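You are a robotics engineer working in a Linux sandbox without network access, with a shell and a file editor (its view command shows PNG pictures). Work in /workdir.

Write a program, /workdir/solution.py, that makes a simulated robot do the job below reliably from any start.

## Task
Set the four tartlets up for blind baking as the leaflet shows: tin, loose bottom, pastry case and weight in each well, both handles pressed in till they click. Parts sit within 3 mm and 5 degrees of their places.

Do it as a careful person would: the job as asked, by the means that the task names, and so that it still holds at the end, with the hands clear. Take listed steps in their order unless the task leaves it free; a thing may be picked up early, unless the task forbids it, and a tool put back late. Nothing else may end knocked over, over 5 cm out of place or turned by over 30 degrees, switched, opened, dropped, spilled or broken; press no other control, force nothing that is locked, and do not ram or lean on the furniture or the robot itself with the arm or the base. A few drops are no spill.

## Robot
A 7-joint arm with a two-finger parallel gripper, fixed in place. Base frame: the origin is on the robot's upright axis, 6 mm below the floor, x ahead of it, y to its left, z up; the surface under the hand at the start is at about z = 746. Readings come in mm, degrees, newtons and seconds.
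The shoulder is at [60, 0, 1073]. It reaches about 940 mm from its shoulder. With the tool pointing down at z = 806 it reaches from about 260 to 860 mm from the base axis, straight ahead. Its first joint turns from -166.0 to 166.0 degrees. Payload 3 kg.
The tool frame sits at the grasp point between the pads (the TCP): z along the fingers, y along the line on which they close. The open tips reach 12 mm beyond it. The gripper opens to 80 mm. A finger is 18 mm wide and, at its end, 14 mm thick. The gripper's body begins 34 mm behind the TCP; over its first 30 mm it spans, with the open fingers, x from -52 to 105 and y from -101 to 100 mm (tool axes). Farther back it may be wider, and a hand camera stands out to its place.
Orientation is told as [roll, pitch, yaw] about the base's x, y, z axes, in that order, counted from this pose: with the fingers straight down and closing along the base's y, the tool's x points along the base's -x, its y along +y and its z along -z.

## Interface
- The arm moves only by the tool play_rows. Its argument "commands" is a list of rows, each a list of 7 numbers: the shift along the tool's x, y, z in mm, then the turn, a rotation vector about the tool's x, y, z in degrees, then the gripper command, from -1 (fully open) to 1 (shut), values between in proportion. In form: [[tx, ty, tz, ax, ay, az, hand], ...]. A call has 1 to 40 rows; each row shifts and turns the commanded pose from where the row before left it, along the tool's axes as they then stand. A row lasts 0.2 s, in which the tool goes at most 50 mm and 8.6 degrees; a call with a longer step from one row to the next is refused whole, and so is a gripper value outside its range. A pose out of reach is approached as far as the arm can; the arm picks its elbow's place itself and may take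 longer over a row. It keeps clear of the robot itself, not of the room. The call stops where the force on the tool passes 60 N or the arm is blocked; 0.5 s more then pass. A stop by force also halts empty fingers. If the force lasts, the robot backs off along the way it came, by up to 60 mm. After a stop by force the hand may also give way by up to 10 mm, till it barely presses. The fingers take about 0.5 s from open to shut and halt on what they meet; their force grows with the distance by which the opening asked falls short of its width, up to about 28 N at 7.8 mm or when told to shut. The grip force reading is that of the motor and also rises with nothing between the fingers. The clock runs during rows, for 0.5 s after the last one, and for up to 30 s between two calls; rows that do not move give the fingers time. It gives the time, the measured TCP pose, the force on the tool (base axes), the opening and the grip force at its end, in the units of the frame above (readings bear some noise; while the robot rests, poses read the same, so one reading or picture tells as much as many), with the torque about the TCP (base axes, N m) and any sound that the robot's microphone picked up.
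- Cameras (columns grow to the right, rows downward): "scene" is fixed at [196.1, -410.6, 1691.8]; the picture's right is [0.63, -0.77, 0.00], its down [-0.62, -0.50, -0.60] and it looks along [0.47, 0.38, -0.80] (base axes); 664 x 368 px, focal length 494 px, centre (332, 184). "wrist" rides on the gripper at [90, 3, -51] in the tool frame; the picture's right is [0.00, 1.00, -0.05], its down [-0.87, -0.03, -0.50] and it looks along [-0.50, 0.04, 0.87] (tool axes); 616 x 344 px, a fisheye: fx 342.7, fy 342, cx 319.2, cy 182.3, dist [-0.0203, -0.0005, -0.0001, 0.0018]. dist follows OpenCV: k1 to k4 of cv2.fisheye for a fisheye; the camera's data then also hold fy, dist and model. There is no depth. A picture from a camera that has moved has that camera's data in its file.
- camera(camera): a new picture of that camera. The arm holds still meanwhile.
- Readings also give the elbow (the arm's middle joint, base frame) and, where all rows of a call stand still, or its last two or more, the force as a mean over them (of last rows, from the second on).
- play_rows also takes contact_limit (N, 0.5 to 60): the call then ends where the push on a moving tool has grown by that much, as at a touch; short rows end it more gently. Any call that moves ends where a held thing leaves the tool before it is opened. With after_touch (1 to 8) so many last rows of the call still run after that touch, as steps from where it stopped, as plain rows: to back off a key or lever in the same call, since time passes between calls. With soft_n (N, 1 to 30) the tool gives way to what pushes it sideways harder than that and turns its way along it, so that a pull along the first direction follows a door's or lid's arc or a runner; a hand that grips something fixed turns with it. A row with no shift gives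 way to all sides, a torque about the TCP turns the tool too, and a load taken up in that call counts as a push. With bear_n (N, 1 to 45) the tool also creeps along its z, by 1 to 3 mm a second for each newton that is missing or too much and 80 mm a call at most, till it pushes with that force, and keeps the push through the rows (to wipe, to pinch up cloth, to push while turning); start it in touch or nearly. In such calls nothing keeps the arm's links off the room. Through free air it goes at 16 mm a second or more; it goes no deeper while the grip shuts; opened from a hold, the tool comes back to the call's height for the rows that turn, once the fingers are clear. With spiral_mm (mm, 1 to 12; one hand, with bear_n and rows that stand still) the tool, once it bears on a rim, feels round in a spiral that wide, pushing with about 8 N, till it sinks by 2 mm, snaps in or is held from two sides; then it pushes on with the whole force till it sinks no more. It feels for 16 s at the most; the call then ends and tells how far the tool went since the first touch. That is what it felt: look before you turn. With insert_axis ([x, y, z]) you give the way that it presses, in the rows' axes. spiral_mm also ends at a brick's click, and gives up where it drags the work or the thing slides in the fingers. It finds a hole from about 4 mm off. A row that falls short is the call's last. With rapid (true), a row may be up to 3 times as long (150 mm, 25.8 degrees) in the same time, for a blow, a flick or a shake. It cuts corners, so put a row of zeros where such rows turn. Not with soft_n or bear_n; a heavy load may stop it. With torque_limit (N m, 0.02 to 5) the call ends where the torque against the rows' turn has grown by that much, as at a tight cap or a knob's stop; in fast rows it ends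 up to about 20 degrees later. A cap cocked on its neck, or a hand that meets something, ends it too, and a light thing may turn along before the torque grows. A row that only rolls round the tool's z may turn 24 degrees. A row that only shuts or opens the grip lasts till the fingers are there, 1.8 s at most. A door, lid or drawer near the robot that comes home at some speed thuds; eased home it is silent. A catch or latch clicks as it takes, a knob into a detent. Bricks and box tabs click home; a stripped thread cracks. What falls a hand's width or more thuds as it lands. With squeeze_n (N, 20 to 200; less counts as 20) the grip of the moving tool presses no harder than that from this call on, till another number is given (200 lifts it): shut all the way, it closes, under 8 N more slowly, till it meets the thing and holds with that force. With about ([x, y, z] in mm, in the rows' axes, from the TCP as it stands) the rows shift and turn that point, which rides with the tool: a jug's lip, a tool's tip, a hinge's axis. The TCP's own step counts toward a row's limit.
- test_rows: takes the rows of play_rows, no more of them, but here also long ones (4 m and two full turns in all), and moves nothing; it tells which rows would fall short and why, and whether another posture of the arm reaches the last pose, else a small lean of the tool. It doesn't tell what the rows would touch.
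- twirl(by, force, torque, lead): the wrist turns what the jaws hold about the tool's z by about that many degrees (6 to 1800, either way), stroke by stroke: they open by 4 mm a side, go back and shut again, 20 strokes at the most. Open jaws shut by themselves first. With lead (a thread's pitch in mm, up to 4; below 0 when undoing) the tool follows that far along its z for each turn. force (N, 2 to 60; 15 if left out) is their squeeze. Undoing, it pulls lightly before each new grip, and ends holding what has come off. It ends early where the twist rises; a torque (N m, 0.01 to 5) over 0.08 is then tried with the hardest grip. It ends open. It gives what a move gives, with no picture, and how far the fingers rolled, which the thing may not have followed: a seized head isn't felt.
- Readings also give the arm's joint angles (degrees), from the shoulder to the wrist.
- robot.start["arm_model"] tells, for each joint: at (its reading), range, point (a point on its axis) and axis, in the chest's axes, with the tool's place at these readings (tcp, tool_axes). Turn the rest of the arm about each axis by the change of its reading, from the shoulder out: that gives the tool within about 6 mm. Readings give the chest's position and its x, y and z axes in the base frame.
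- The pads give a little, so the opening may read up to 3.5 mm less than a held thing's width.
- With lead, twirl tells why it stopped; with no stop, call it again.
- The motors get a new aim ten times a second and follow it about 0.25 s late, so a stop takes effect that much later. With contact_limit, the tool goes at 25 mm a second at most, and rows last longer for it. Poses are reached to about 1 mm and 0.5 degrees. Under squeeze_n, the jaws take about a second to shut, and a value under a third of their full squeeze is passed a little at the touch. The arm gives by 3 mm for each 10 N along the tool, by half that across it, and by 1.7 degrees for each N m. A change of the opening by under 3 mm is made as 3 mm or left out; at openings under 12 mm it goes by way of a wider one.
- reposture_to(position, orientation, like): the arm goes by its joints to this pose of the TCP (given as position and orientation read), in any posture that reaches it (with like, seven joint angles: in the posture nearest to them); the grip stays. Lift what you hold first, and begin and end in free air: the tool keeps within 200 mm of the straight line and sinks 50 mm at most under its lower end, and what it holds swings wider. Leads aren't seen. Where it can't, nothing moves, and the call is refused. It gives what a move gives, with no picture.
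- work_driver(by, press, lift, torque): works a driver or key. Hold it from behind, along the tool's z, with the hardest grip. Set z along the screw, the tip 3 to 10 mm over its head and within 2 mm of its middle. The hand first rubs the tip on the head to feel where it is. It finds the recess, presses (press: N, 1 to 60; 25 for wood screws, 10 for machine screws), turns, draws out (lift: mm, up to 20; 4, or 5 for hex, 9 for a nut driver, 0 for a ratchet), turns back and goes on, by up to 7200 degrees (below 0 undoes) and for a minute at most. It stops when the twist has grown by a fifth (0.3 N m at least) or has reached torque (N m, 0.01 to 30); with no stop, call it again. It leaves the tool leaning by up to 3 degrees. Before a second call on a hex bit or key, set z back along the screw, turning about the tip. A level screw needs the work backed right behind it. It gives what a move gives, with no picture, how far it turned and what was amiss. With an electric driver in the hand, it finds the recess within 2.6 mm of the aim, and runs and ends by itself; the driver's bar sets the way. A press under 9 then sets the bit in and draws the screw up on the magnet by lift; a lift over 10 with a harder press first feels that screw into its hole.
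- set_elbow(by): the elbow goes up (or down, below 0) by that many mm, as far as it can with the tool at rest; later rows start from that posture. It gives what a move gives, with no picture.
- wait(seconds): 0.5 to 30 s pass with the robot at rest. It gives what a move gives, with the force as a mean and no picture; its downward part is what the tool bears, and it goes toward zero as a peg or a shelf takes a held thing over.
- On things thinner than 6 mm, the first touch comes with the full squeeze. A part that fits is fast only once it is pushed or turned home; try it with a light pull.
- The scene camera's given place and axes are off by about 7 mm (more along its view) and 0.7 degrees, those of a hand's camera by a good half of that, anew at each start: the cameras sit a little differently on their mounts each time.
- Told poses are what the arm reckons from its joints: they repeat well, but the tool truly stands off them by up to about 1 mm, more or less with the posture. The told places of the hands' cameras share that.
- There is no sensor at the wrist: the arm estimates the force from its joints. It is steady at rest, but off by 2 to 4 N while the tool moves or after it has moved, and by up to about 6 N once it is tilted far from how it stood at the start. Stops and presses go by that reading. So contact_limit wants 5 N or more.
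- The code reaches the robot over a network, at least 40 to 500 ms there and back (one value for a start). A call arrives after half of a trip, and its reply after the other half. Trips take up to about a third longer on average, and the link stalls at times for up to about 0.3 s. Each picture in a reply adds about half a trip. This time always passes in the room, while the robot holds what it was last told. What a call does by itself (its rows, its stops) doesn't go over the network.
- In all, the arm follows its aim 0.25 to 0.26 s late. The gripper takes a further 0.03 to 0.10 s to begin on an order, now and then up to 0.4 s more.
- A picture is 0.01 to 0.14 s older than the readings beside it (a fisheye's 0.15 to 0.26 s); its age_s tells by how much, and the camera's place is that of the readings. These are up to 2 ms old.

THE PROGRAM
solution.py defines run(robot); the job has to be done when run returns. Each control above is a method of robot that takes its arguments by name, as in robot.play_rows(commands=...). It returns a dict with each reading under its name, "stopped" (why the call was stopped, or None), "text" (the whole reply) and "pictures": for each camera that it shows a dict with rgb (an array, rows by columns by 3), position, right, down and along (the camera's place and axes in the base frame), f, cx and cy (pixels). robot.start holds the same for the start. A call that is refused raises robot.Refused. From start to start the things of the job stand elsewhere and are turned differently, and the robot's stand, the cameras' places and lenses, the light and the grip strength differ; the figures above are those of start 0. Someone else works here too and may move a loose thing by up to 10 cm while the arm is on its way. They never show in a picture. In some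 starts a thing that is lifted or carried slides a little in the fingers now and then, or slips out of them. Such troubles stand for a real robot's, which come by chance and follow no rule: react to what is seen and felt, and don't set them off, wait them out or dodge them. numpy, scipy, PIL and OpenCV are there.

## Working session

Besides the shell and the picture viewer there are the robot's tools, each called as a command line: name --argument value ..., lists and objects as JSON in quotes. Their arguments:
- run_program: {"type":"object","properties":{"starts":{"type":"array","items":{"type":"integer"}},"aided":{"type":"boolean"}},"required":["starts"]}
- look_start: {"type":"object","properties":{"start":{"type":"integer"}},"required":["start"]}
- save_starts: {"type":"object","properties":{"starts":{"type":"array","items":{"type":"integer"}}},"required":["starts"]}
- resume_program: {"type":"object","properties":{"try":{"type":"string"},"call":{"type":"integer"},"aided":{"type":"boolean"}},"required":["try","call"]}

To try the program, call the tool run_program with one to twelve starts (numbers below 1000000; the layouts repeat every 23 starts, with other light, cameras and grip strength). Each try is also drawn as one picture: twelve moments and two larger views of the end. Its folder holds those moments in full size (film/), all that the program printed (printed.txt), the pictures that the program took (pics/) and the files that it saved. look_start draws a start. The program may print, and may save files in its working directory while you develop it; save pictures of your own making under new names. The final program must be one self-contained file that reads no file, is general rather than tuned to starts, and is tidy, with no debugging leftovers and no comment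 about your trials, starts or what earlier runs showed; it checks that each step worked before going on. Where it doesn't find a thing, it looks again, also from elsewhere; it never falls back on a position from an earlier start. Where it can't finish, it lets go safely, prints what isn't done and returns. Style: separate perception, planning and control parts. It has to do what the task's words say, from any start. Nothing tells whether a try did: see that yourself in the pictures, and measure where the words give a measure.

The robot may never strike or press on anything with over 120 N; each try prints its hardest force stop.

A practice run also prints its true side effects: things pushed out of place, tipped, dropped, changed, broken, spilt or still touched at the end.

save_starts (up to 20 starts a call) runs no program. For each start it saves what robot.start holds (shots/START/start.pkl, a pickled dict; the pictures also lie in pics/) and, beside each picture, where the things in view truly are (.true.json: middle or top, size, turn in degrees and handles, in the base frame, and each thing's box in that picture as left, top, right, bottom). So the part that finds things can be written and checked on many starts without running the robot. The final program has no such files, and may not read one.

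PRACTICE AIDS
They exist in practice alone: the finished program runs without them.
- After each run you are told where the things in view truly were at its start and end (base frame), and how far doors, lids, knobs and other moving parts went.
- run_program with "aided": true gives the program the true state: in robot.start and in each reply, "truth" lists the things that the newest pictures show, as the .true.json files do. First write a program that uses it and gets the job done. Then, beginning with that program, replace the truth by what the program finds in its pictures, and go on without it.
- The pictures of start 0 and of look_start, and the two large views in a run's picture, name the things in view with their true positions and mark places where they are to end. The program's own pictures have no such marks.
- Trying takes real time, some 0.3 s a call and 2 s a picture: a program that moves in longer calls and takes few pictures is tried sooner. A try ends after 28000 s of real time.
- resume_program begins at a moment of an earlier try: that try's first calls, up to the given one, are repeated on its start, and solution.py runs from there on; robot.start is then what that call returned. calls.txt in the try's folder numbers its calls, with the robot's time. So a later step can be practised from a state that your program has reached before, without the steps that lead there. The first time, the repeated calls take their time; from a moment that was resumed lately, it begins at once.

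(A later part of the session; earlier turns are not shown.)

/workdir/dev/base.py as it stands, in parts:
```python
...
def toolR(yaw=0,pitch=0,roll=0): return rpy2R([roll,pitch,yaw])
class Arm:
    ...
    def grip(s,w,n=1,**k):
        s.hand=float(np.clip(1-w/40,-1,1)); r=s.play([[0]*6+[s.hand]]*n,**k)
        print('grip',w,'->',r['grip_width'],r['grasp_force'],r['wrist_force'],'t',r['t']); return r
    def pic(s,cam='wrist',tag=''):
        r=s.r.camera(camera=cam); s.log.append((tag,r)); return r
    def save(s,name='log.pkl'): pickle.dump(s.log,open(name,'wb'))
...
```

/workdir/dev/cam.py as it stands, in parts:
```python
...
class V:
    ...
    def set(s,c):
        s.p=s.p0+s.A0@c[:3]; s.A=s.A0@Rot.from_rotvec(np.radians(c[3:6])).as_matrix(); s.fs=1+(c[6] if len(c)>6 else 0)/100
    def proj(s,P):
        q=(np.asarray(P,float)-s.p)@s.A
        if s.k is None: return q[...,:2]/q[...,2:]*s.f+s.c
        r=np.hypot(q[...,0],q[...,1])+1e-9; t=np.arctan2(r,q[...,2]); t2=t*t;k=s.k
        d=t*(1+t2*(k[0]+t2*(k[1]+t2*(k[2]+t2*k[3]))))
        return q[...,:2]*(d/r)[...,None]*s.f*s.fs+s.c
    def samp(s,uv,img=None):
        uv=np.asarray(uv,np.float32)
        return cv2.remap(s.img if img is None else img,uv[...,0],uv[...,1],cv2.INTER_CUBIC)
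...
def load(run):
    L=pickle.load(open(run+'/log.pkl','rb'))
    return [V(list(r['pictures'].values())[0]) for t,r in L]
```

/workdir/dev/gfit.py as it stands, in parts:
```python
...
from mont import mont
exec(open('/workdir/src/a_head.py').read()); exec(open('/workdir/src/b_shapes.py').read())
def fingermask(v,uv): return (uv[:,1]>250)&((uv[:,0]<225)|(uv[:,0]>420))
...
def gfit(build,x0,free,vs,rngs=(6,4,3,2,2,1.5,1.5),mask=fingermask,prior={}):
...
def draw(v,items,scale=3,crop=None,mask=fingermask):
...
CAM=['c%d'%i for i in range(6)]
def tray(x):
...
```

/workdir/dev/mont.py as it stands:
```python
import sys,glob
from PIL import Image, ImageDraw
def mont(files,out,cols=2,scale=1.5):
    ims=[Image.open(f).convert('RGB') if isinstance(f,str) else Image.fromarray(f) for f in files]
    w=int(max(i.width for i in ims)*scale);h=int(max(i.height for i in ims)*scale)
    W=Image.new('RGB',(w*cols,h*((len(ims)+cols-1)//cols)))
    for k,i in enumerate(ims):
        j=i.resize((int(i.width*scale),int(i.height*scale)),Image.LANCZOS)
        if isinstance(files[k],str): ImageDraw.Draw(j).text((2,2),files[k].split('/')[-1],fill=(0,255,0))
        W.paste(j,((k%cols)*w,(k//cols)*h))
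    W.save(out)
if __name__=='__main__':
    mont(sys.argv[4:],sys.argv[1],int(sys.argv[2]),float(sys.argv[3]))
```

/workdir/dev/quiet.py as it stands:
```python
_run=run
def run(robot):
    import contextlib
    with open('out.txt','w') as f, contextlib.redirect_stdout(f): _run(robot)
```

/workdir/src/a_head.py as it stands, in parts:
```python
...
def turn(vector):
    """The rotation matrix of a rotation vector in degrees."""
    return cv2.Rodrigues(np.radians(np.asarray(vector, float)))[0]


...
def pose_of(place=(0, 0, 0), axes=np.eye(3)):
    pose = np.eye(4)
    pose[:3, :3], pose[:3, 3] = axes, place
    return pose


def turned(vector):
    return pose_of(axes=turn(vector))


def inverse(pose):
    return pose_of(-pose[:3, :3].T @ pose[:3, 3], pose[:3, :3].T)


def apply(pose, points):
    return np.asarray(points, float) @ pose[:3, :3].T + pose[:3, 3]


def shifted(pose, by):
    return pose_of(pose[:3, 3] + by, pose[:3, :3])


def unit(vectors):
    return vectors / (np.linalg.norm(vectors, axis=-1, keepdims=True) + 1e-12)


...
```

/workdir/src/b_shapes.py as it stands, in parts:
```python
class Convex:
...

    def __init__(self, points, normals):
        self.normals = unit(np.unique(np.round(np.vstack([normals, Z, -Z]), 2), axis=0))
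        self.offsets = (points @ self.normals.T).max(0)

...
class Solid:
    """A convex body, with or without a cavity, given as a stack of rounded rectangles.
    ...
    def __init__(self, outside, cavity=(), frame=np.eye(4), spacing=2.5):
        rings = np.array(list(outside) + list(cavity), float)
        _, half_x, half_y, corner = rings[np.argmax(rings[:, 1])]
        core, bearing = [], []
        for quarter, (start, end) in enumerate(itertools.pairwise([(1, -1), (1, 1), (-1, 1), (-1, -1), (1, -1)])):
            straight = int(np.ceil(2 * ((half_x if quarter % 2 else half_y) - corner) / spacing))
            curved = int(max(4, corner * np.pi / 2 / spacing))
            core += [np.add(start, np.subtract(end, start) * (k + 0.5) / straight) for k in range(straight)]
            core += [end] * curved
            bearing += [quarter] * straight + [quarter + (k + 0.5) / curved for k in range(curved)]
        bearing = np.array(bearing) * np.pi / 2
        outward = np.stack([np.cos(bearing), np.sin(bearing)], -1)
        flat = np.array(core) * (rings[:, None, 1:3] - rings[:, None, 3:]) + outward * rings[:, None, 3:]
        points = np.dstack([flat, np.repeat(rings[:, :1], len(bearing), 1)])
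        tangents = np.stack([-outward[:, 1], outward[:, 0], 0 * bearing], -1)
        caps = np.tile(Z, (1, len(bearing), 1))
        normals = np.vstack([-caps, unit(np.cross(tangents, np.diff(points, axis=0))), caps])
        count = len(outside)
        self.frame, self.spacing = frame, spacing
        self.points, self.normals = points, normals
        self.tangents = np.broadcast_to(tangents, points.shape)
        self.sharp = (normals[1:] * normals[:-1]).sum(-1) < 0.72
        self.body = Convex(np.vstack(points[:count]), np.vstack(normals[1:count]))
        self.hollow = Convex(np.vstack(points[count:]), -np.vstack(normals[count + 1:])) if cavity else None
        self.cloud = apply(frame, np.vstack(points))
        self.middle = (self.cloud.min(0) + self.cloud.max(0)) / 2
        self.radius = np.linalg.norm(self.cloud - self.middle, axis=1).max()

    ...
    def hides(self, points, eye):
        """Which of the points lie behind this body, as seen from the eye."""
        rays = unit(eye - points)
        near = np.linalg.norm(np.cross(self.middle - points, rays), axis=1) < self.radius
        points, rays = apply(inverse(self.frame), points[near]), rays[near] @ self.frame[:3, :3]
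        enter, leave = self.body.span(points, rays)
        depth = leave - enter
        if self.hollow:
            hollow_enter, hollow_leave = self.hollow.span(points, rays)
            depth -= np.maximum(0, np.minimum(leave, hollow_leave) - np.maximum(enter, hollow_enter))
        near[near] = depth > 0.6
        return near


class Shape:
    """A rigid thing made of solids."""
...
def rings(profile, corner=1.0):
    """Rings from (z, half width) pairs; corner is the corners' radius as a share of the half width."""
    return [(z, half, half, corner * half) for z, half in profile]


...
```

View /workdir/v/a.png

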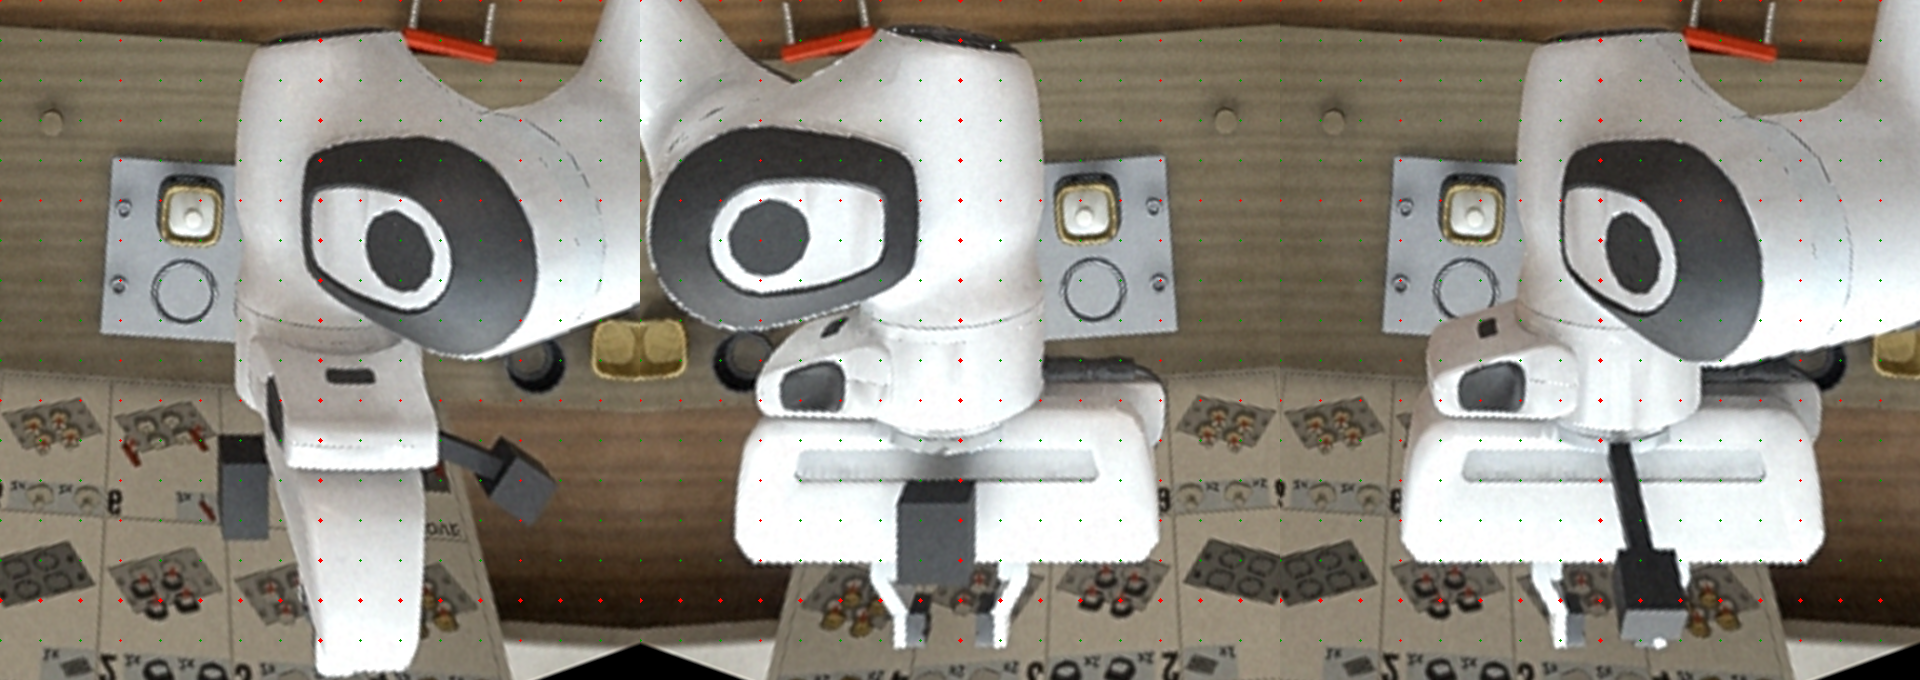

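```bash
cd /workdir
cat > dev/g3.py <<'EOF'
from gfit import *
v4=load('runs/004_start1')[:-1]
L=pickle.load(open('runs/005_start1/log.pkl','rb'))
L=[(t,r) for t,r in L if 'wrist' in r['pictures']]
vs=v4+[V(r['pictures']['wrist']) for t,r in L]; N=len(v4)
cam={k:v for k,v in pickle.load(open('dev/tray1.pkl','rb')).items() if k in CAM}
def po(x): return pose_of([x['x'],x['y'],x['z']],turn([x.get('rx',0),x.get('ry',0),0])@turn([0,0,x['yaw']]))
def R(x,z,r,c): return (z,x[r],x[r],x[c] if x['sq'] else x[r])
def tin(x): return Shape(Solid([R(x,0,'r0','k0'),R(x,x['h'],'r1','k1')],[R(x,x['h'],'r2','k2'),R(x,x['f'],'r3','k3')]+([R(x,x['f']-.01,'r4','k4'),R(x,0,'r4','k4')] if 'r4' in x else [])))
def bot(x): return Shape(Solid([R(x,0,'r0','k0'),R(x,1.5,'r0','k0')]))
def wt(x): return Shape(Solid([R(x,0,'r0','k0'),R(x,x['h0'],'r1','k1')]),Solid(rings([(x['h0'],x['rs']),(x['h1'],x['rs'])]),spacing=1.5),Solid(rings([(x['h1'],x['rs']),(x['h2'],x['rk']),(x['h3'],x['rk']),(x['h'],x['rt'])]),spacing=1.5))
def near(p,upto,D=300):
    return [i for i,v in enumerate(vs[:upto]) if np.linalg.norm(v.p-p)<D and 40<v.proj(p)[0]<570 and 30<v.proj(p)[1]<(250 if i>=N and (i-N)%4>0 else 310) and not(v.proj(p)[1]>240 and abs(v.proj(p)[0]-320)>50)]
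ims=[]
def go(name,f,x,k,fixed=()):
    x=dict(x,**cam);ids=near(np.array([x['x'],x['y'],x['z']+10]),N+4*k+1);print(name,ids)
    b=lambda x:[(f(x),po(x),ids)]
    x=gfit(b,x,['x','y']+['yaw']*x['sq'],vs,(4,3))
    x=gfit(b,x,[k for k in x if k not in CAM+['sq']+list(fixed) and (x['sq'] or (k[0]!='k' and k!='yaw'))],vs,(3,3,2,2,1.5,1.5))
    i=min(ids,key=lambda i:np.linalg.norm(vs[i].p-po(x)[:3,3])); ims.append(draw(vs[i],[(f(x),po(x))],2.5,450))
T=dict(z=755.5,h=19,f=2,r0=23,r1=29,r2=27,r3=21.5,r4=15.5,k0=12.5,k1=16,k2=15,k3=11.5,k4=8.5)
go('sq tin',tin,dict(T,x=703,y=-114,yaw=167,sq=1),0)
go('r tin',tin,dict(T,x=675,y=267,yaw=0,sq=0),1)
B=dict(z=767.5,r0=20.5,k0=11)
go('sq b',bot,dict(B,x=601,y=236,yaw=104,sq=1),2)
go('r b',bot,dict(B,x=599,y=326,yaw=0,sq=0),3)
C=dict(z=755.5,h=20.4,f=2.5,r0=20,r1=26.5,r2=24,r3=18.5,k0=11,k1=14.5,k2=13,k3=10)
go('sq c',tin,dict(C,x=822,y=-84,yaw=105,sq=1),4,['z'])
go('r c',tin,dict(C,x=768,y=258,yaw=0,sq=0),5,['z'])
W=dict(z=755.5,h=36,h0=10,h1=22,h2=26,h3=33,r0=17,r1=20,k0=9.5,k1=11,rs=6.5,rk=8.5,rt=6)
go('sq w',wt,dict(W,x=602,y=-42,yaw=59,sq=1),6,['z'])
go('r w',wt,dict(W,x=596,y=-183,yaw=0,sq=0),7,['z'])
def hd(x):
    a,b,e=x['a'],x['b'],x['e']
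    return Shape(Solid([(x['z0'],a-e,b-e,1),(x['z0']+e,a,b,x['k']),(x['z1']-e,a,b,x['k']),(x['z1'],a-e,b-e,1)]),*[Solid(rings([(0,x['r']-.8),(1,x['r']),(x['z0'],x['r'])]),frame=pose_of([s*x['s'],0,0]),spacing=1.5) for s in(-1,1)])
def hpo(x): return po(x)@turned([90,0,0])@pose_of([0,0,-26])
for c,yaw,rx,ry,ids in (([514,-130,755],-176-90,0,-10,[0,9,10,13,14,N+24,N+30]),):
  for yaw in (94,104,110):
    x=dict(cam,x=c[0],y=c[1],z=c[2],yaw=yaw,rx=rx,ry=ry,a=43,b=7,e=2,k=3,z0=40,z1=52,r=3.5,s=35)
    b=lambda x:[(hd(x),hpo(x),ids)]
    x=gfit(b,x,['x','y','z','yaw','rx','ry'],vs,(16,16,12,8,8,6,4,3))
  x=gfit(b,x,[k for k in x if k not in CAM],vs,(4,3,3,2,2,1.5,1.5))
  for i in (9,10,13,14): ims.append(draw(vs[i],[(hd(x),hpo(x))],2,450))
mont(ims,'v/a.png',4,1)
EOF
python3 dev/g3.py | sed -e 's/([0-9.]*)//g'
```

```text
sq tin [1, 11, 12, 17]
rms 0.446 support 0.3 x=703.31 y=-113.48 yaw=166.80
rms 0.221 support 0.3 z=755.25 h=18.51 f=1.22 r0=23.07 r1=28.91 r2=26.54 r3=21.46 r4=15.56 k0=12.38 k1=16.44 k2=14.76 k3=11.97 k4=8.51 x=703.85 y=-113.51 yaw=167.23
r tin [7, 21]
rms 0.434 support 0.28 x=674.56 y=266.93
rms 0.232 support 0.21 z=755.78 h=18.73 f=2.31 r0=23.12 r1=28.92 r2=26.44 r3=20.93 r4=15.42 x=674.46 y=266.93
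sq b [2, 7, 8, 22, 25]
rms 0.438 support 0.41 x=600.69 y=236.58 yaw=104.47
rms 0.23 support 0.32 z=766.95 r0=20.56 k0=11.96 x=600.96 y=236.61 yaw=103.47
r b [7, 8, 21, 23, 27, 29]
rms 0.464 support 0.4 x=599.17 y=325.90
rms 0.249 support 0.29 z=767.17 r0=20.36 x=599.29 y=326.02
sq c [3, 33]
rms 0.453 support 0.32 x=821.68 y=-83.72 yaw=106.54
rms 0.199 support 0.36 h=19.92 f=3.01 r0=20.62 r1=25.77 r2=24.07 r3=17.88 k0=11.09 k1=14.30 k2=13.78 k3=11.10 x=822.21 y=-83.74 yaw=105.47
r c [37]
rms 0.468 support 0.33 x=767.93 y=258.21
rms 0.229 support 0.31 h=20.11 f=2.65 r0=20.74 r1=25.97 r2=23.99 r3=18.10 x=768.28 y=258.44
sq w [4, 9, 10, 12, 15, 41]
rms 0.527 support 0.19 x=602.52 y=-41.45 yaw=59.15
rms 0.219 support 0.29 h=34.87 h0=12.12 h1=21.73 h2=26.52 h3=33.44 r0=17.17 r1=19.97 k0=10.49 k1=11.34 rs=6.92 rk=8.30 rt=7.25 x=602.80 y=-41.22 yaw=58.88
r w [9, 10, 12, 43, 45]
rms 0.516 support 0.18 x=596.43 y=-182.63
rms 0.228 support 0.26 h=35.08 h0=12.06 h1=23.10 h2=27.62 h3=33.19 r0=17.17 r1=19.93 rs=6.93 rk=8.26 rt=6.84 x=596.34 y=-182.54
rms 0.523 support 0.17 x=516.01 y=-130.02 z=755.43 yaw=100.77 rx=-1.69 ry=-6.96
rms 0.469 support 0.23 x=513.53 y=-130.65 z=756.14 yaw=102.94 rx=0.84 ry=-16.12
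rms 0.5 support 0.19 x=514.78 y=-130.19 z=756.75 yaw=104.90 rx=1.59 ry=-11.26
rms 0.265 support 0.18 x=513.99 y=-130.80 z=755.79 yaw=103.63 rx=1.03 ry=-11.66 a=43.63 b=8.09 e=2.99 k=4.39 z0=39.64 z1=54.27 r=2.72 s=34.76
```

View /workdir/v/a.png

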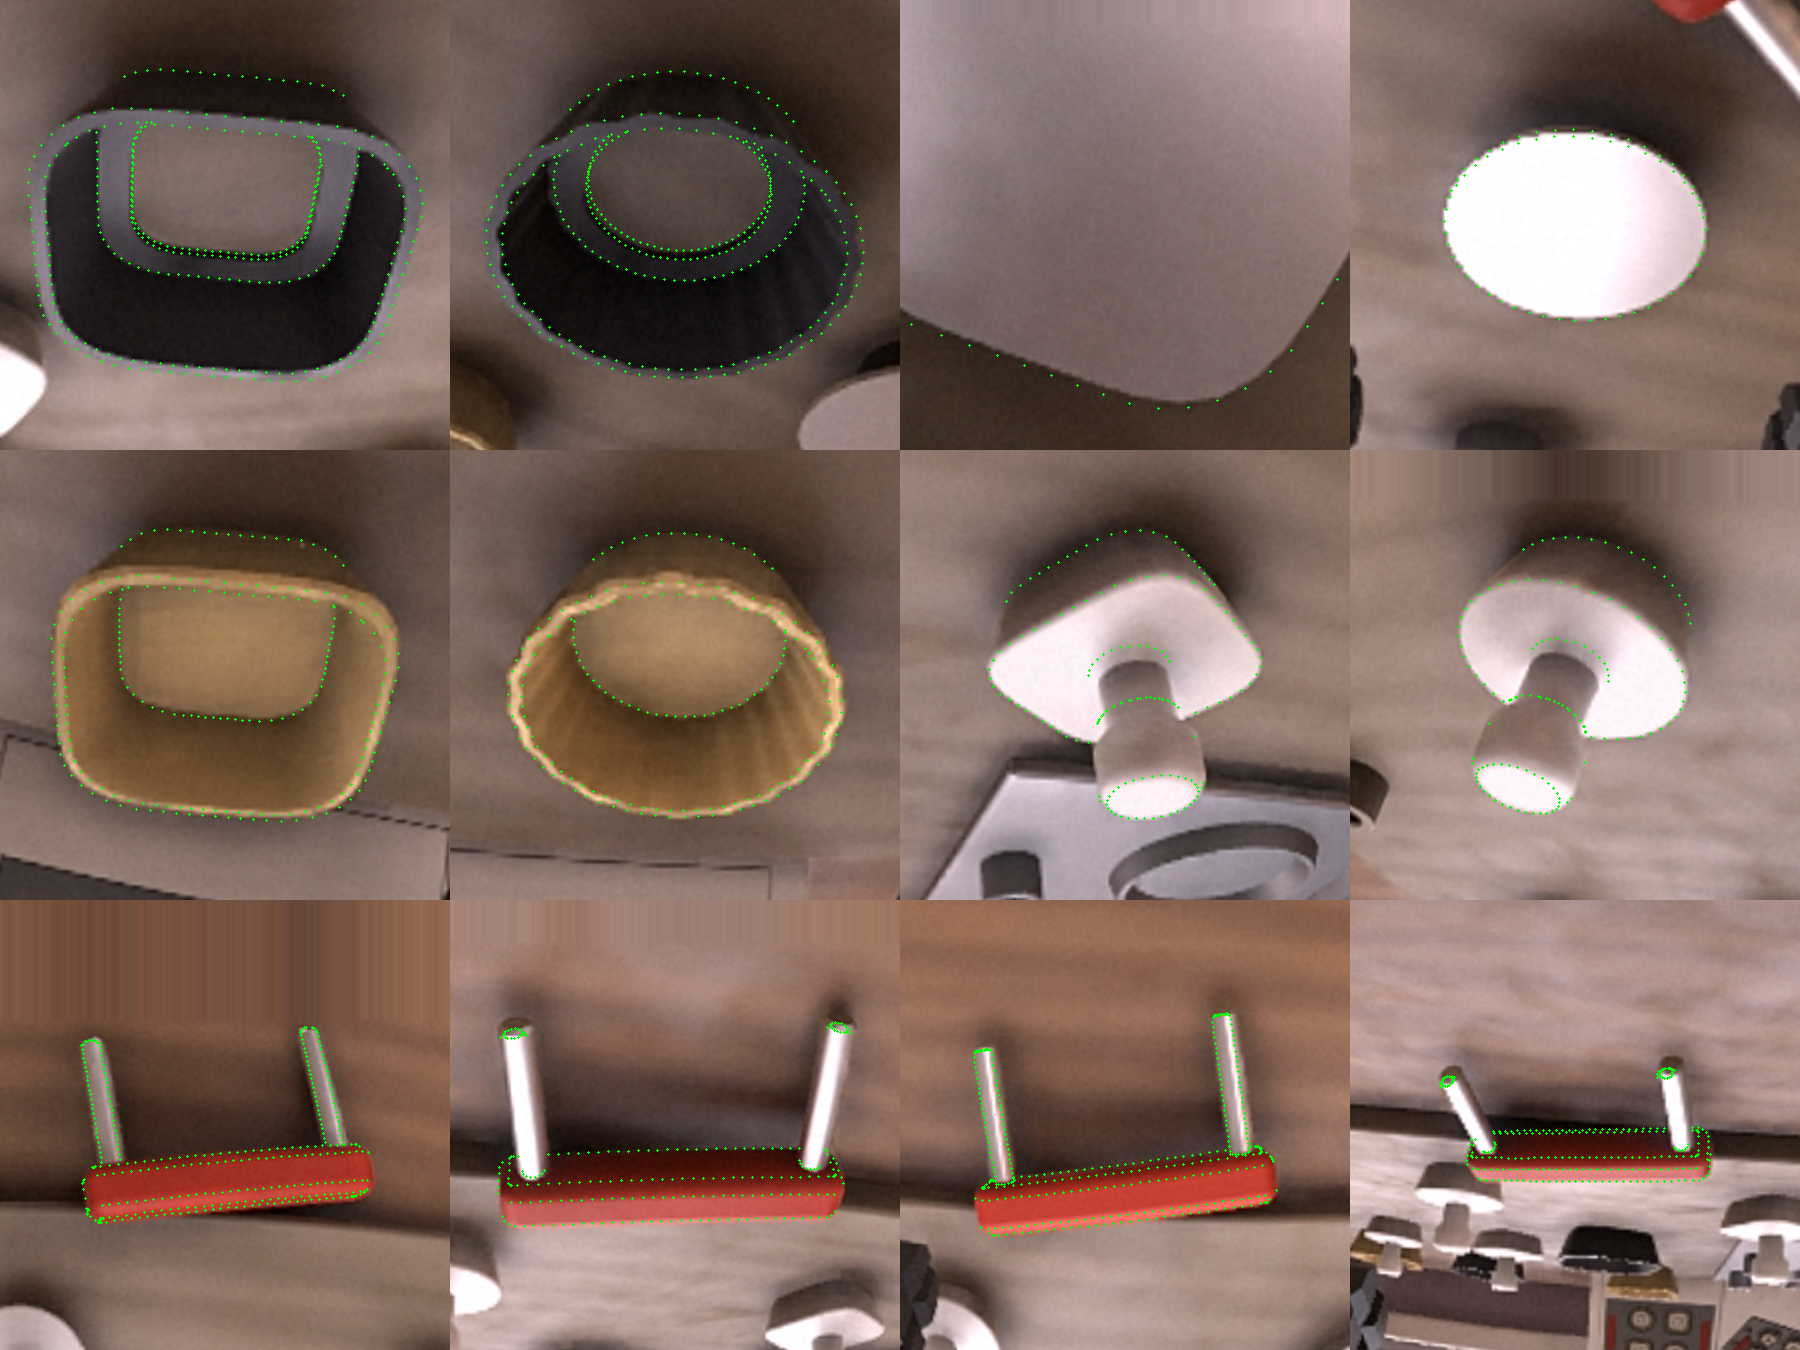

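```bash
cd /workdir && python3 - <<'EOF'
s=open('src/b_shapes.py').read()
s=s.replace('''    def __init__(self, points, normals):
        self.normals = unit(np.unique(np.round(np.vstack([normals, Z, -Z]), 2), axis=0))
        self.offsets = (points @ self.normals.T).max(0)''','''    def __init__(self, points, normals, margin):
        self.normals = unit(np.unique(np.round(np.vstack([normals, Z, -Z]), 2), axis=0))
        self.offsets = (points @ self.normals.T).max(0) + margin''')
s=s.replace("np.vstack(normals[1:count]))","np.vstack(normals[1:count]), -0.3)").replace("-np.vstack(normals[count + 1:])) if","-np.vstack(normals[count + 1:]), 0.3) if").replace("depth > 0.6","depth > 0.1")
open('src/b_shapes.py','w').write(s)
import pickle
L=pickle.load(open('runs/005_start1/log.pkl','rb'))
print({str(t) for _,r in L for t in r['truth'] if not any(k in t['name'] for k in ('tin','case','weight'))})
EOF
sed -i 's/rs=6.5/rs=6/; s/h0=10/h0=12/; s/^go(.\(sq\|r\) b.*$//' dev/g3.py; python3 dev/g3.py | sed -e 's/([0-9.]*)//g' | grep -E 'r0|z0'
cat > dev/g4.py <<'EOF'
from gfit import *
vs=load('runs/004_start1')[:-1]
x=pickle.load(open('dev/tray1.pkl','rb'));T=tray(x)[1]
for v in vs: v.set(np.array([x[k] for k in CAM]))
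def grid(v,F,a0,a1,b0,b1,s=2):
    A,B=np.meshgrid(np.arange(a1,a0,-1/s),np.arange(b1,b0,-1/s),indexing='ij')
    im=v.samp(v.proj(apply(F,np.stack([A,B,A*0],-1))),v.rgb).copy()
    for a in range(a1,a0,-20):
        for b in range(b1,b0,-20): cv2.circle(im,(int((b1-b)*s),int((a1-a)*s)),2 if a==0 or b==0 else 1,(255,0,0) if a%100==0 or b%100==0 else (0,200,0),-1)
    return im
mont([grid(vs[0],T@pose_of([0,0,-6.5]),-220,160,-420,420)],'v/a.png',1,1)
def ray(v,uv):
    r=opt.least_squares(lambda q:v.proj(v.p+v.A@[q[0],q[1],1])-uv,[0,0]).x; return unit(v.A@[r[0],r[1],1])
def tri(obs):
    A=np.zeros((3,3));b=np.zeros(3)
    for v,uv in obs: d=ray(v,np.array(uv));M=np.eye(3)-np.outer(d,d);A+=M;b+=M@v.p
    return np.linalg.solve(A,b)
# leaflet plane from SIFT matches
sift=cv2.SIFT_create();big=lambda v:cv2.resize(v.rgb,None,fx=2,fy=2)
L=pickle.load(open('runs/005_start1/log.pkl','rb'));w=V(dict(L)['square pastry case held']['pictures']['wrist']);w.set(np.array([x[k] for k in CAM]))
PP=[]
for a,b in ((vs[6],vs[8]),(vs[6],vs[12]),(vs[6],w),(vs[6],vs[4]),(vs[6],vs[16])):
    ka,da=sift.detectAndCompute(big(a),None);kb,db=sift.detectAndCompute(big(b),None)
    for m,n in cv2.BFMatcher().knnMatch(da,db,k=2):
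        if m.distance<.75*n.distance:
            ua,ub=np.array(ka[m.queryIdx].pt)/2-.25,np.array(kb[m.trainIdx].pt)/2-.25;P=tri([(a,ua),(b,ub)])
            if np.linalg.norm(a.proj(P)-ua)<.7: PP.append(apply(inverse(T),P))
PP=np.array(PP);PP=PP[(PP[:,0]>100)&(PP[:,0]<260)&(abs(PP[:,1])<200)&(PP[:,2]>5)]
c=opt.least_squares(lambda c:PP[:,0]-c[0]-c[1]*PP[:,2]-c[2]*PP[:,1],[120,.3,0],loss='cauchy').x;print(len(PP),c,np.degrees(np.arctan(c[1])))
F=T@pose_of([c[0],0,0])@turned([0,-90+np.degrees(np.arctan(c[1])),0])
mont([grid(vs[6],F,-40,360,-260,260,1.5),grid(V(pickle.load(open('shots/1/start.pkl','rb'))['pictures']['scene']),F,-40,360,-260,260,1.5)],'v/b.png',2,1)
EOF
python3 dev/g4.py
```

```text
{"{'name': 'rack handle', 'centre': [514.0, -130.0, 755.0], 'size': [16.0, 88.0, 56.0], 'yaw': -176.0, 'tilt': 75, 'foot_top_z': [738.0, 772.0]}", "{'name': 'rack handle', 'centre': [528.0, 360.0, 763.0], 'size': [16.0, 88.0, 56.0], 'yaw': 81.0, 'tilt': 90, 'foot_top_z': [755.0, 771.0]}"}
rms 0.216 support 0.31 z=755.17 h=18.60 f=1.69 r0=22.91 r1=28.91 r2=26.54 r3=21.30 r4=15.59 k0=12.42 k1=16.44 k2=14.80 k3=12.04 k4=8.40 x=703.84 y=-113.51 yaw=167.15
rms 0.236 support 0.21 z=755.77 h=18.40 f=1.95 r0=23.22 r1=29.02 r2=26.64 r3=21.05 r4=15.64 x=674.83 y=266.86
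rms 0.218 support 0.32 h=19.84 f=3.09 r0=20.41 r1=25.73 r2=24.16 r3=17.83 k0=10.34 k1=14.03 k2=14.03 k3=10.99 x=822.13 y=-83.83 yaw=104.81
rms 0.229 support 0.3 h=19.87 f=2.40 r0=20.96 r1=26.01 r2=24.04 r3=18.10 x=768.56 y=258.44
rms 0.222 support 0.3 h=34.93 h0=12.09 h1=20.43 h2=27.22 h3=33.23 r0=17.15 r1=19.95 k0=10.05 k1=10.97 rs=5.60 rk=8.40 rt=7.19 x=602.80 y=-41.20 yaw=58.95
rms 0.231 support 0.27 h=35.29 h0=12.26 h1=21.81 h2=26.75 h3=33.36 r0=17.05 r1=19.87 rs=5.84 rk=8.35 rt=6.89 x=596.14 y=-182.57
rms 0.267 support 0.17 x=513.90 y=-130.50 z=755.31 yaw=103.09 rx=0.75 ry=-14.33 a=43.75 b=7.81 e=1.59 k=4.21 z0=40.53 z1=52.60 r=3.43 s=34.79
320 [1.33293448e+02 5.73358973e-01 1.04189395e-04] 29.828190269499842
```

View /workdir/v/a.png

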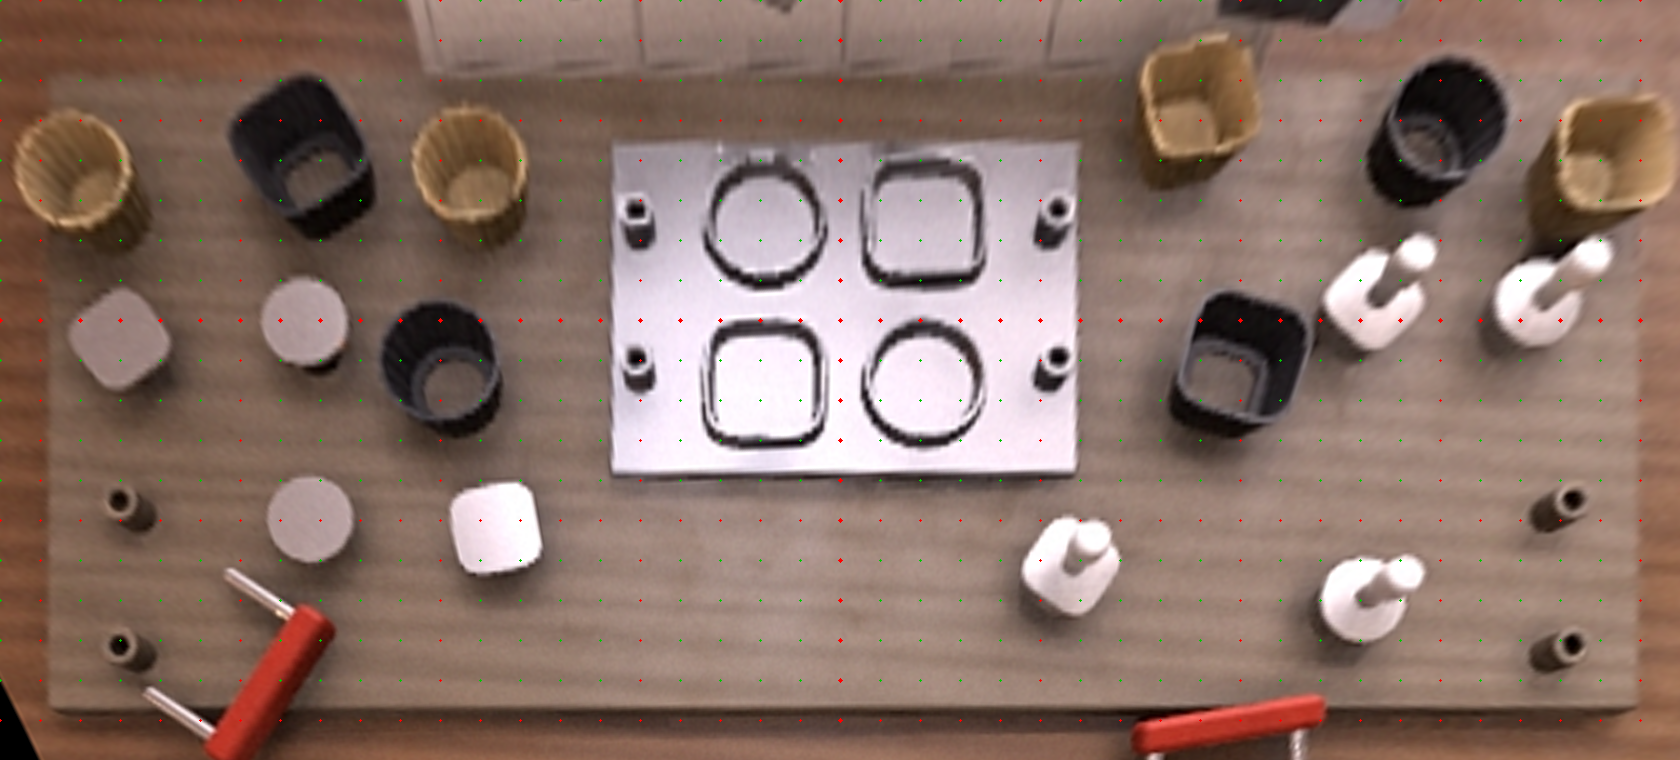

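View /workdir/v/b.png

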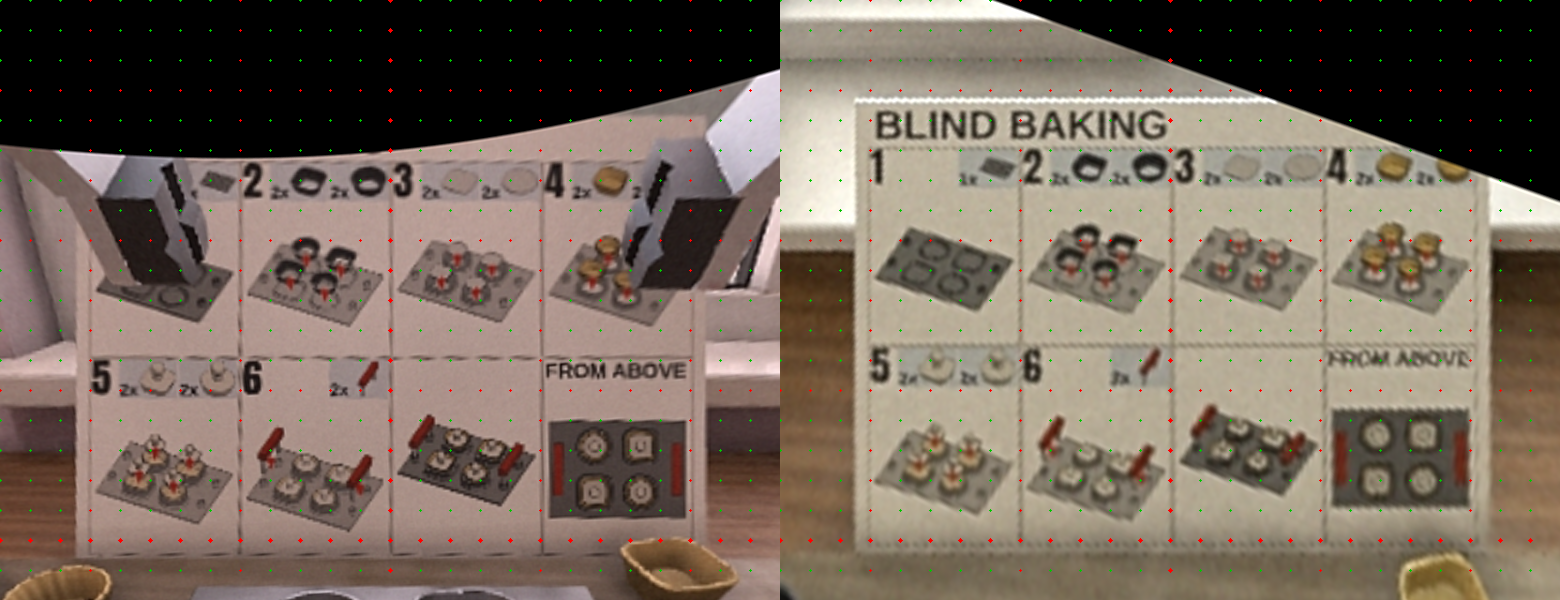

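```bash
cd /workdir
cat > dev/t.py <<'EOF'
import json,numpy as np
for s in range(0,23,3):
    B=np.array([t['centre'][:2] for t in json.load(open(f'/workdir/shots/{s}/pics/000_scene.true.json'))['things'] if 'bottom' in t['name']])
    print(s,np.sort([np.linalg.norm(B[i]-B[j]) for i in range(4) for j in range(i)]).round())
src=open('dev/g3.py').read()
exec(src[:src.index("T=dict")]); exec(src[src.index("def hd"):src.index("for c,yaw")])
x=dict(cam,x=528,y=360,z=763.5,yaw=58.5-90,a=44,b=8,e=2,k=3,z0=42,z1=56,r=3.6,s=35)
def hpo(x): return po(x)@turned([90,0,0])@pose_of([0,0,-28])
ids=[0,7,8,N+10,N+12,N+14]
b=lambda x:[(hd(x),hpo(x),ids)]
x=gfit(b,x,['x','y','z','yaw'],vs,(8,6,4,3,2))
x=gfit(b,x,[k for k in x if k not in CAM],vs,(3,3,2,2,1.5,1.5))
EOF
python3 dev/t.py | sed -e 's/([0-9.]*)//g'
```

```text
0 [ 89.  90.  98. 128. 135. 202.]
3 [ 85.  94. 100. 119. 136. 202.]
6 [ 94.  95.  99. 136. 136. 212.]
9 [ 90.  91.  95. 130. 137. 210.]
12 [ 83.  92.  92. 123. 133. 199.]
15 [ 85.  90.  99. 128. 134. 199.]
18 [ 91.  95.  95. 125. 126. 199.]
21 [ 80.  90.  90. 122. 137. 200.]
rms 0.316 support 0.22 x=528.29 y=361.31 z=762.78 yaw=-30.00
rms 0.236 support 0.21 x=527.75 y=359.72 z=763.56 yaw=-29.96 a=42.97 b=7.54 e=2.15 k=3.06 z0=40.43 z1=54.98 r=3.43 s=35.08
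```

```bash
cd /workdir && cat > dev/e3.py <<'EOF'
def run(robot):
    a=Arm(robot)
    TR=pose_of([724.9,76.,761.8],turn([0,0,3.96])); B=755.3
    def go(T,**k): return a.go(T[:3,3],T[:3,:3],**k)
    def tr(tag):
        r=a.pic(tag=tag); print('TRUTH',tag,[(t['centre'],t['yaw'],t['tilt'],t['foot_top_z']) for t in r['truth'] if 'handle' in t['name']],a.last['joint angles'],a.last['elbow']); a.log.append(('pose',a.last))
    def txt(): print('TEXT',[l for l in a.last['text'].split('\n') if not l.startswith(('t:','chest','joint','elbow','orient','grip_','grasp_'))])
    a.go([407,216,1100],toolR()); a.go([600,300,1100],toolR(-30)); a.go([600,340,850],hand=0)
    G=pose_of([517.5,341.8,B+14.5],toolR(-30))
    go(shifted(G,[0,0,40])); go(G,step=20); a.grip(0); go(shifted(G,[0,0,60])); tr('bar held')
    H=TR@pose_of([-135,40,1.5])@turned([90,0,0])
    G=H@pose_of([0,6.5,49]); G[:3,:3]=toolR(3.96)
    go(shifted(G,[0,0,60])); go(shifted(G,[0,0,6])); go(shifted(G,[0,0,.5]),contact_limit=8); a.grip(40); go(shifted(G,[0,0,60])); tr('staged')
    def leg(side,tilt,d=30,h=8):
        z=turn([tilt,0,0])@-Y; y=-X
        return pose_of([35*side,h,d],np.array([np.cross(y,z),y,z]).T)
    g=leg(-1,25); G=H@g; print(G)
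    go(shifted(G,[0,0,60]),hand=.4); tr('preleg'); go(shifted(G,[0,0,8])); go(G,contact_limit=8); txt(); a.grip(0); go(shifted(G,[0,0,100])); tr('leg held')
    S=TR@pose_of([0,100,12.2]); G=S@g
    go(shifted(G,[0,0,100])); tr('turned'); go(shifted(G,[0,0,8])); tr('over'); a.pic('scene','over')
    e=np.array(a.last['position'])-a.p; G=shifted(G,[-e[0],-e[1],0])
    for d in (0,-3,-6,-9,-12):
        go(shifted(G,[0,0,d]),contact_limit=8); txt()
        if a.last['stopped']: break
    tr('in'); a.grip(24); tr('released')
    P=pose_of(a.p,a.R); go(P@pose_of([0,0,-35])); tr('back'); a.go(a.p+[0,0,70])
    G=pose_of(apply(S,[0,0,49]),toolR(3.96)); go(shifted(G,[0,0,60]),hand=0); tr('above')
    a.grip(0); go(shifted(G,[0,0,25])); go(shifted(G,[0,0,0]),contact_limit=6); txt(); tr('touch')
    for k in range(8):
        a.go(a.p-[0,0,2],rest=2); txt()
        if a.last['wrist_force'][2]>45: break
    tr('pressed'); go(shifted(G,[0,0,50])); tr('after'); a.grip(40); go(shifted(G,[0,0,-8])); a.grip(0); 
    for k in range(2): a.go(a.p+[0,0,1],rest=2); txt()
    tr('pulled'); a.go(a.p-[0,0,2]); a.grip(40); go(shifted(G,[0,0,60])); tr('end')
    a.save()
EOF
cat src/a_head.py dev/base.py dev/e3.py dev/quiet.py > solution.py
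```

```text
(no output)
```

run_program --starts '[1]' --aided true

```text
start 1: the program ran to its end; ended at 75 s after 63 calls; force stops 0; side effects: none; picture: runs/006_start1/film.png
truly, at the start (base frame, mm): round tartlet tin middle [675.0, 267.0, 764.0], turned -105.0 degrees; round tin bottom middle [694.0, 335.0, 767.0], turned 86.0 degrees; round pastry case middle [768.0, 258.0, 765.0], turned -174.0 degrees; round pie weight middle [596.0, -183.0, 773.0], turned -10.0 degrees; square tartlet tin middle [703.0, -114.0, 764.0], turned 167.0 degrees; square tin bottom middle [679.0, 424.0, 767.0], turned 131.0 degrees; square pastry case middle [822.0, -84.0, 765.0], turned 105.0 degrees; square pie weight middle [740.0, -178.0, 773.0], turned -41.0 degrees; square tartlet tin middle [773.0, 340.0, 764.0], turned 38.0 degrees; square tin bottom middle [601.0, 236.0, 767.0], turned 104.0 degrees; square pastry case middle [810.0, -281.0, 765.0], turned -83.0 degrees; square pie weight middle [602.0, -42.0, 773.0], turned 59.0 degrees; round tartlet tin middle [823.0, -202.0, 764.0], turned 43.0 degrees; round tin bottom middle [599.0, 326.0, 767.0], turned 117.0 degrees; round pastry case middle [752.0, 445.0, 765.0], turned 127.0 degrees; round pie weight middle [744.0, -256.0, 773.0], turned -95.0 degrees
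truly, at the end (base frame, mm): round tartlet tin middle [674.0, 271.0, 764.0], turned -103.0 degrees; round tin bottom middle [694.0, 335.0, 767.0], turned 86.0 degrees; round pastry case middle [768.0, 258.0, 765.0], turned -174.0 degrees; round pie weight middle [596.0, -183.0, 773.0], turned -10.0 degrees; square tartlet tin middle [704.0, -114.0, 764.0], turned 167.0 degrees; square tin bottom middle [679.0, 424.0, 767.0], turned 131.0 degrees; square pastry case middle [823.0, -84.0, 765.0], turned 105.0 degrees; square pie weight middle [740.0, -178.0, 773.0], turned -41.0 degrees; square tartlet tin middle [773.0, 340.0, 764.0], turned 38.0 degrees; square tin bottom middle [601.0, 236.0, 767.0], turned 104.0 degrees; square pastry case middle [810.0, -281.0, 765.0], turned -83.0 degrees; square pie weight middle [602.0, -42.0, 773.0], turned 59.0 degrees; round tartlet tin middle [823.0, -202.0, 764.0], turned 43.0 degrees; round tin bottom middle [599.0, 326.0, 767.0], turned 117.0 degrees; round pastry case middle [752.0, 445.0, 765.0], turned 127.0 degrees; round pie weight middle [744.0, -256.0, 773.0], turned -95.0 degrees
```

```bash
cd /workdir && grep -vE '^go' runs/006_start1/out.txt | sed -e "s/'position: //; s/'wrist_force: //; s/'torque: //" | cut -c1-190; cat > dev/t.py <<'EOF'
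import pickle,sys
from mont import mont
L=pickle.load(open('runs/006_start1/log.pkl','rb'))
g=lambda f:[list(r['pictures'].values())[0]['rgb'] for t,r in L if f(t)]
mont(g(lambda t:t in ('bar held','preleg','leg held','turned','over','in','back','above','touch','after','end')),'v/a.png',3,1)
EOF
python3 dev/t.py
```

```text
grip 0 -> 15.1 57.3 [-3.3, 0.7, 1.0] t 8.9
TRUTH bar held [] [33.9, 25.8, 2.8, 122.8, -2.2, 31.4, 68.3] [233.8, 121.0, 1320.9]
grip 40 -> 40.0 0.1 [-1.2, 0.4, 0.8] t 16.1
TRUTH staged [] [2.3, 21.5, 3.6, 130.6, -2.9, 28.1, 4.3] [252.0, 13.1, 1336.9]
[[ 6.25896391e-02 -9.97612506e-01 -2.91860280e-02  5.54615274e+02]
 [-9.04143983e-01 -6.90600257e-02  4.21609263e-01  7.42359207e+01]
 [-4.22618262e-01  0.00000000e+00 -9.06307787e-01  7.71300000e+02]
 [ 0.00000000e+00  0.00000000e+00  0.00000000e+00  1.00000000e+00]]
TRUTH preleg [] [-45.7, 27.3, 47.2, 136.8, 11.7, 26.7, -106.0] [239.2, -96.9, 1327.9]
TEXT [[554.0, 74.4, 771.7]', [-0.2, 1.8, 0.0]', [-0.12, 0.16, -0.11]']
grip 0 -> 6.2 56.8 [-0.1, 2.0, 0.6] t 24.6
TRUTH leg held [] [-51.2, 21.3, 53.5, 137.3, 15.3, 31.9, -106.4] [212.0, -83.9, 1350.1]
TRUTH turned [] [22.8, 49.7, 12.6, 78.4, -61.2, 99.2, -41.8] [323.0, 130.0, 1216.1]
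TRUTH over [] [23.9, 59.9, 10.8, 73.7, -61.6, 95.3, -37.6] [341.0, 141.0, 1161.0]
TEXT [[682.2, 182.1, 803.6]', [-6.5, 0.9, -0.6]', [-0.15, -0.33, 0.58]']
TEXT [[682.4, 182.2, 801.8]', [-6.8, 1.1, 2.5]', [-0.14, -0.41, 0.51]']
TEXT [[682.2, 182.8, 800.8]', [-5.9, 2.7, 4.4]', [0.03, -0.41, 0.6]']
STOP stopped in row 1: the force on the tool changed by as much as was asked; the commanded pose now lies on the row's line, as far along as the tool got
TEXT [[682.1, 183.3, 800.3]', [-5.4, 1.6, 1.9]', [0.02, -0.33, 0.56]', "stopped in row 1: the force on the tool changed by as much as was asked; the commanded pose now lies on the row's line
TRUTH in [([718.0, 176.0, 800.0], 94.0, 2, [771.0, 828.0]), ([515.0, -130.0, 755.0], -176.0, 75, [738.0, 772.0])] [24.2, 61.3, 10.6, 72.7, -61.5, 94.8, -37.2] [342.0, 143.1, 1153.9]
grip 24 -> 24.4 0.0 [-5.3, 1.9, 0.0] t 39.9
TRUTH released [([720.0, 175.0, 795.0], 94.0, 6, [763.0, 828.0]), ([515.0, -130.0, 755.0], -176.0, 75, [738.0, 772.0])] [24.2, 61.4, 10.6, 72.6, -61.5, 95.0, -37.4] [341.9, 144.1, 1153.1]
TRUTH back [([717.0, 176.0, 791.0], 94.0, 1, [763.0, 820.0]), ([514.0, -130.0, 755.0], -176.0, 75, [738.0, 772.0])] [26.9, 62.8, 11.0, 67.8, -60.3, 98.5, -38.9] [336.9, 157.8, 1145.2]
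TRUTH above [] [-2.5, 37.6, 20.3, 95.2, -16.0, 50.6, 20.5] [315.3, 18.0, 1276.1]
grip 0 -> 0.0 39.3 [-3.1, 0.9, 1.8] t 47.9
STOP stopped in row 1: the force on the tool changed by as much as was asked; the commanded pose now lies on the row's line, as far along as the tool got
TEXT [[718.4, 174.0, 831.4]', [-2.7, -1.0, 2.3]', [0.31, -0.16, -0.02]', "stopped in row 1: the force on the tool changed by as much as was asked; the commanded pose now lies on the row's li
TRUTH touch [] [-1.1, 42.6, 18.4, 94.9, -17.7, 45.8, 21.2] [331.8, 21.1, 1253.2]
TEXT [[718.3, 174.2, 831.3]', [-3.7, -0.9, 4.5]', 'mean force: [-3.08, -0.97, 3.88]', [0.23, -0.17, 0.01]']
TEXT [[718.6, 174.2, 831.3]', [-4.9, -1.4, 8.1]', 'mean force: [-5.11, -1.38, 8.01]', [0.22, -0.11, -0.01]']
TEXT [[718.4, 174.4, 831.2]', [-4.9, -1.9, 11.4]', 'mean force: [-5.04, -1.94, 11.36]', [0.19, -0.11, -0.03]']
TEXT [[718.5, 174.4, 831.1]', [-6.1, -2.4, 15.0]', 'mean force: [-6.2, -2.37, 14.98]', [0.17, -0.06, -0.02]']
TEXT [[718.6, 174.5, 830.9]', [-7.6, -2.6, 18.8]', 'mean force: [-7.68, -2.75, 18.72]', [0.12, 0.0, -0.03]']
TEXT [[718.1, 174.2, 829.9]', [-10.0, -2.5, 21.5]', 'mean force: [-10.07, -2.54, 21.47]', [0.19, -0.06, -0.04]', 'heard: snap']
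TEXT [[718.1, 174.2, 829.9]', [-13.9, -3.5, 25.6]', 'mean force: [-13.97, -3.45, 25.73]', [0.19, -0.03, -0.05]']
TEXT [[718.2, 174.3, 829.9]', [-12.7, -4.1, 28.7]', 'mean force: [-12.82, -4.05, 28.66]', [0.18, 0.03, -0.03]']
TRUTH pressed [] [-1.0, 42.8, 18.2, 94.9, -17.7, 45.4, 21.3] [331.9, 21.1, 1252.0]
TRUTH after [] [-1.7, 38.1, 19.4, 95.9, -15.9, 48.7, 20.4] [317.1, 19.9, 1274.1]
grip 40 -> 40.0 0.1 [-2.5, 1.7, 0.6] t 65.3
grip 0 -> 15.1 57.5 [-1.7, 1.3, 1.7] t 67.6
TEXT [[717.0, 176.1, 814.5]', [-1.4, 1.4, 1.7]', 'mean force: [-1.22, 1.46, 1.7]', [0.22, 0.0, 0.09]']
TEXT [[717.0, 176.1, 814.5]', [-1.4, 1.4, -1.3]', 'mean force: [-1.2, 1.47, -1.08]', [0.21, -0.01, 0.08]']
TRUTH pulled [] [-0.2, 44.0, 17.3, 95.1, -17.5, 43.6, 21.3] [336.1, 24.2, 1246.1]
grip 40 -> 40.0 0.2 [-1.8, 1.6, 1.8] t 73.0
TRUTH end [] [-1.3, 37.1, 19.0, 95.9, -15.0, 49.6, 19.9] [313.0, 21.2, 1278.1]
```

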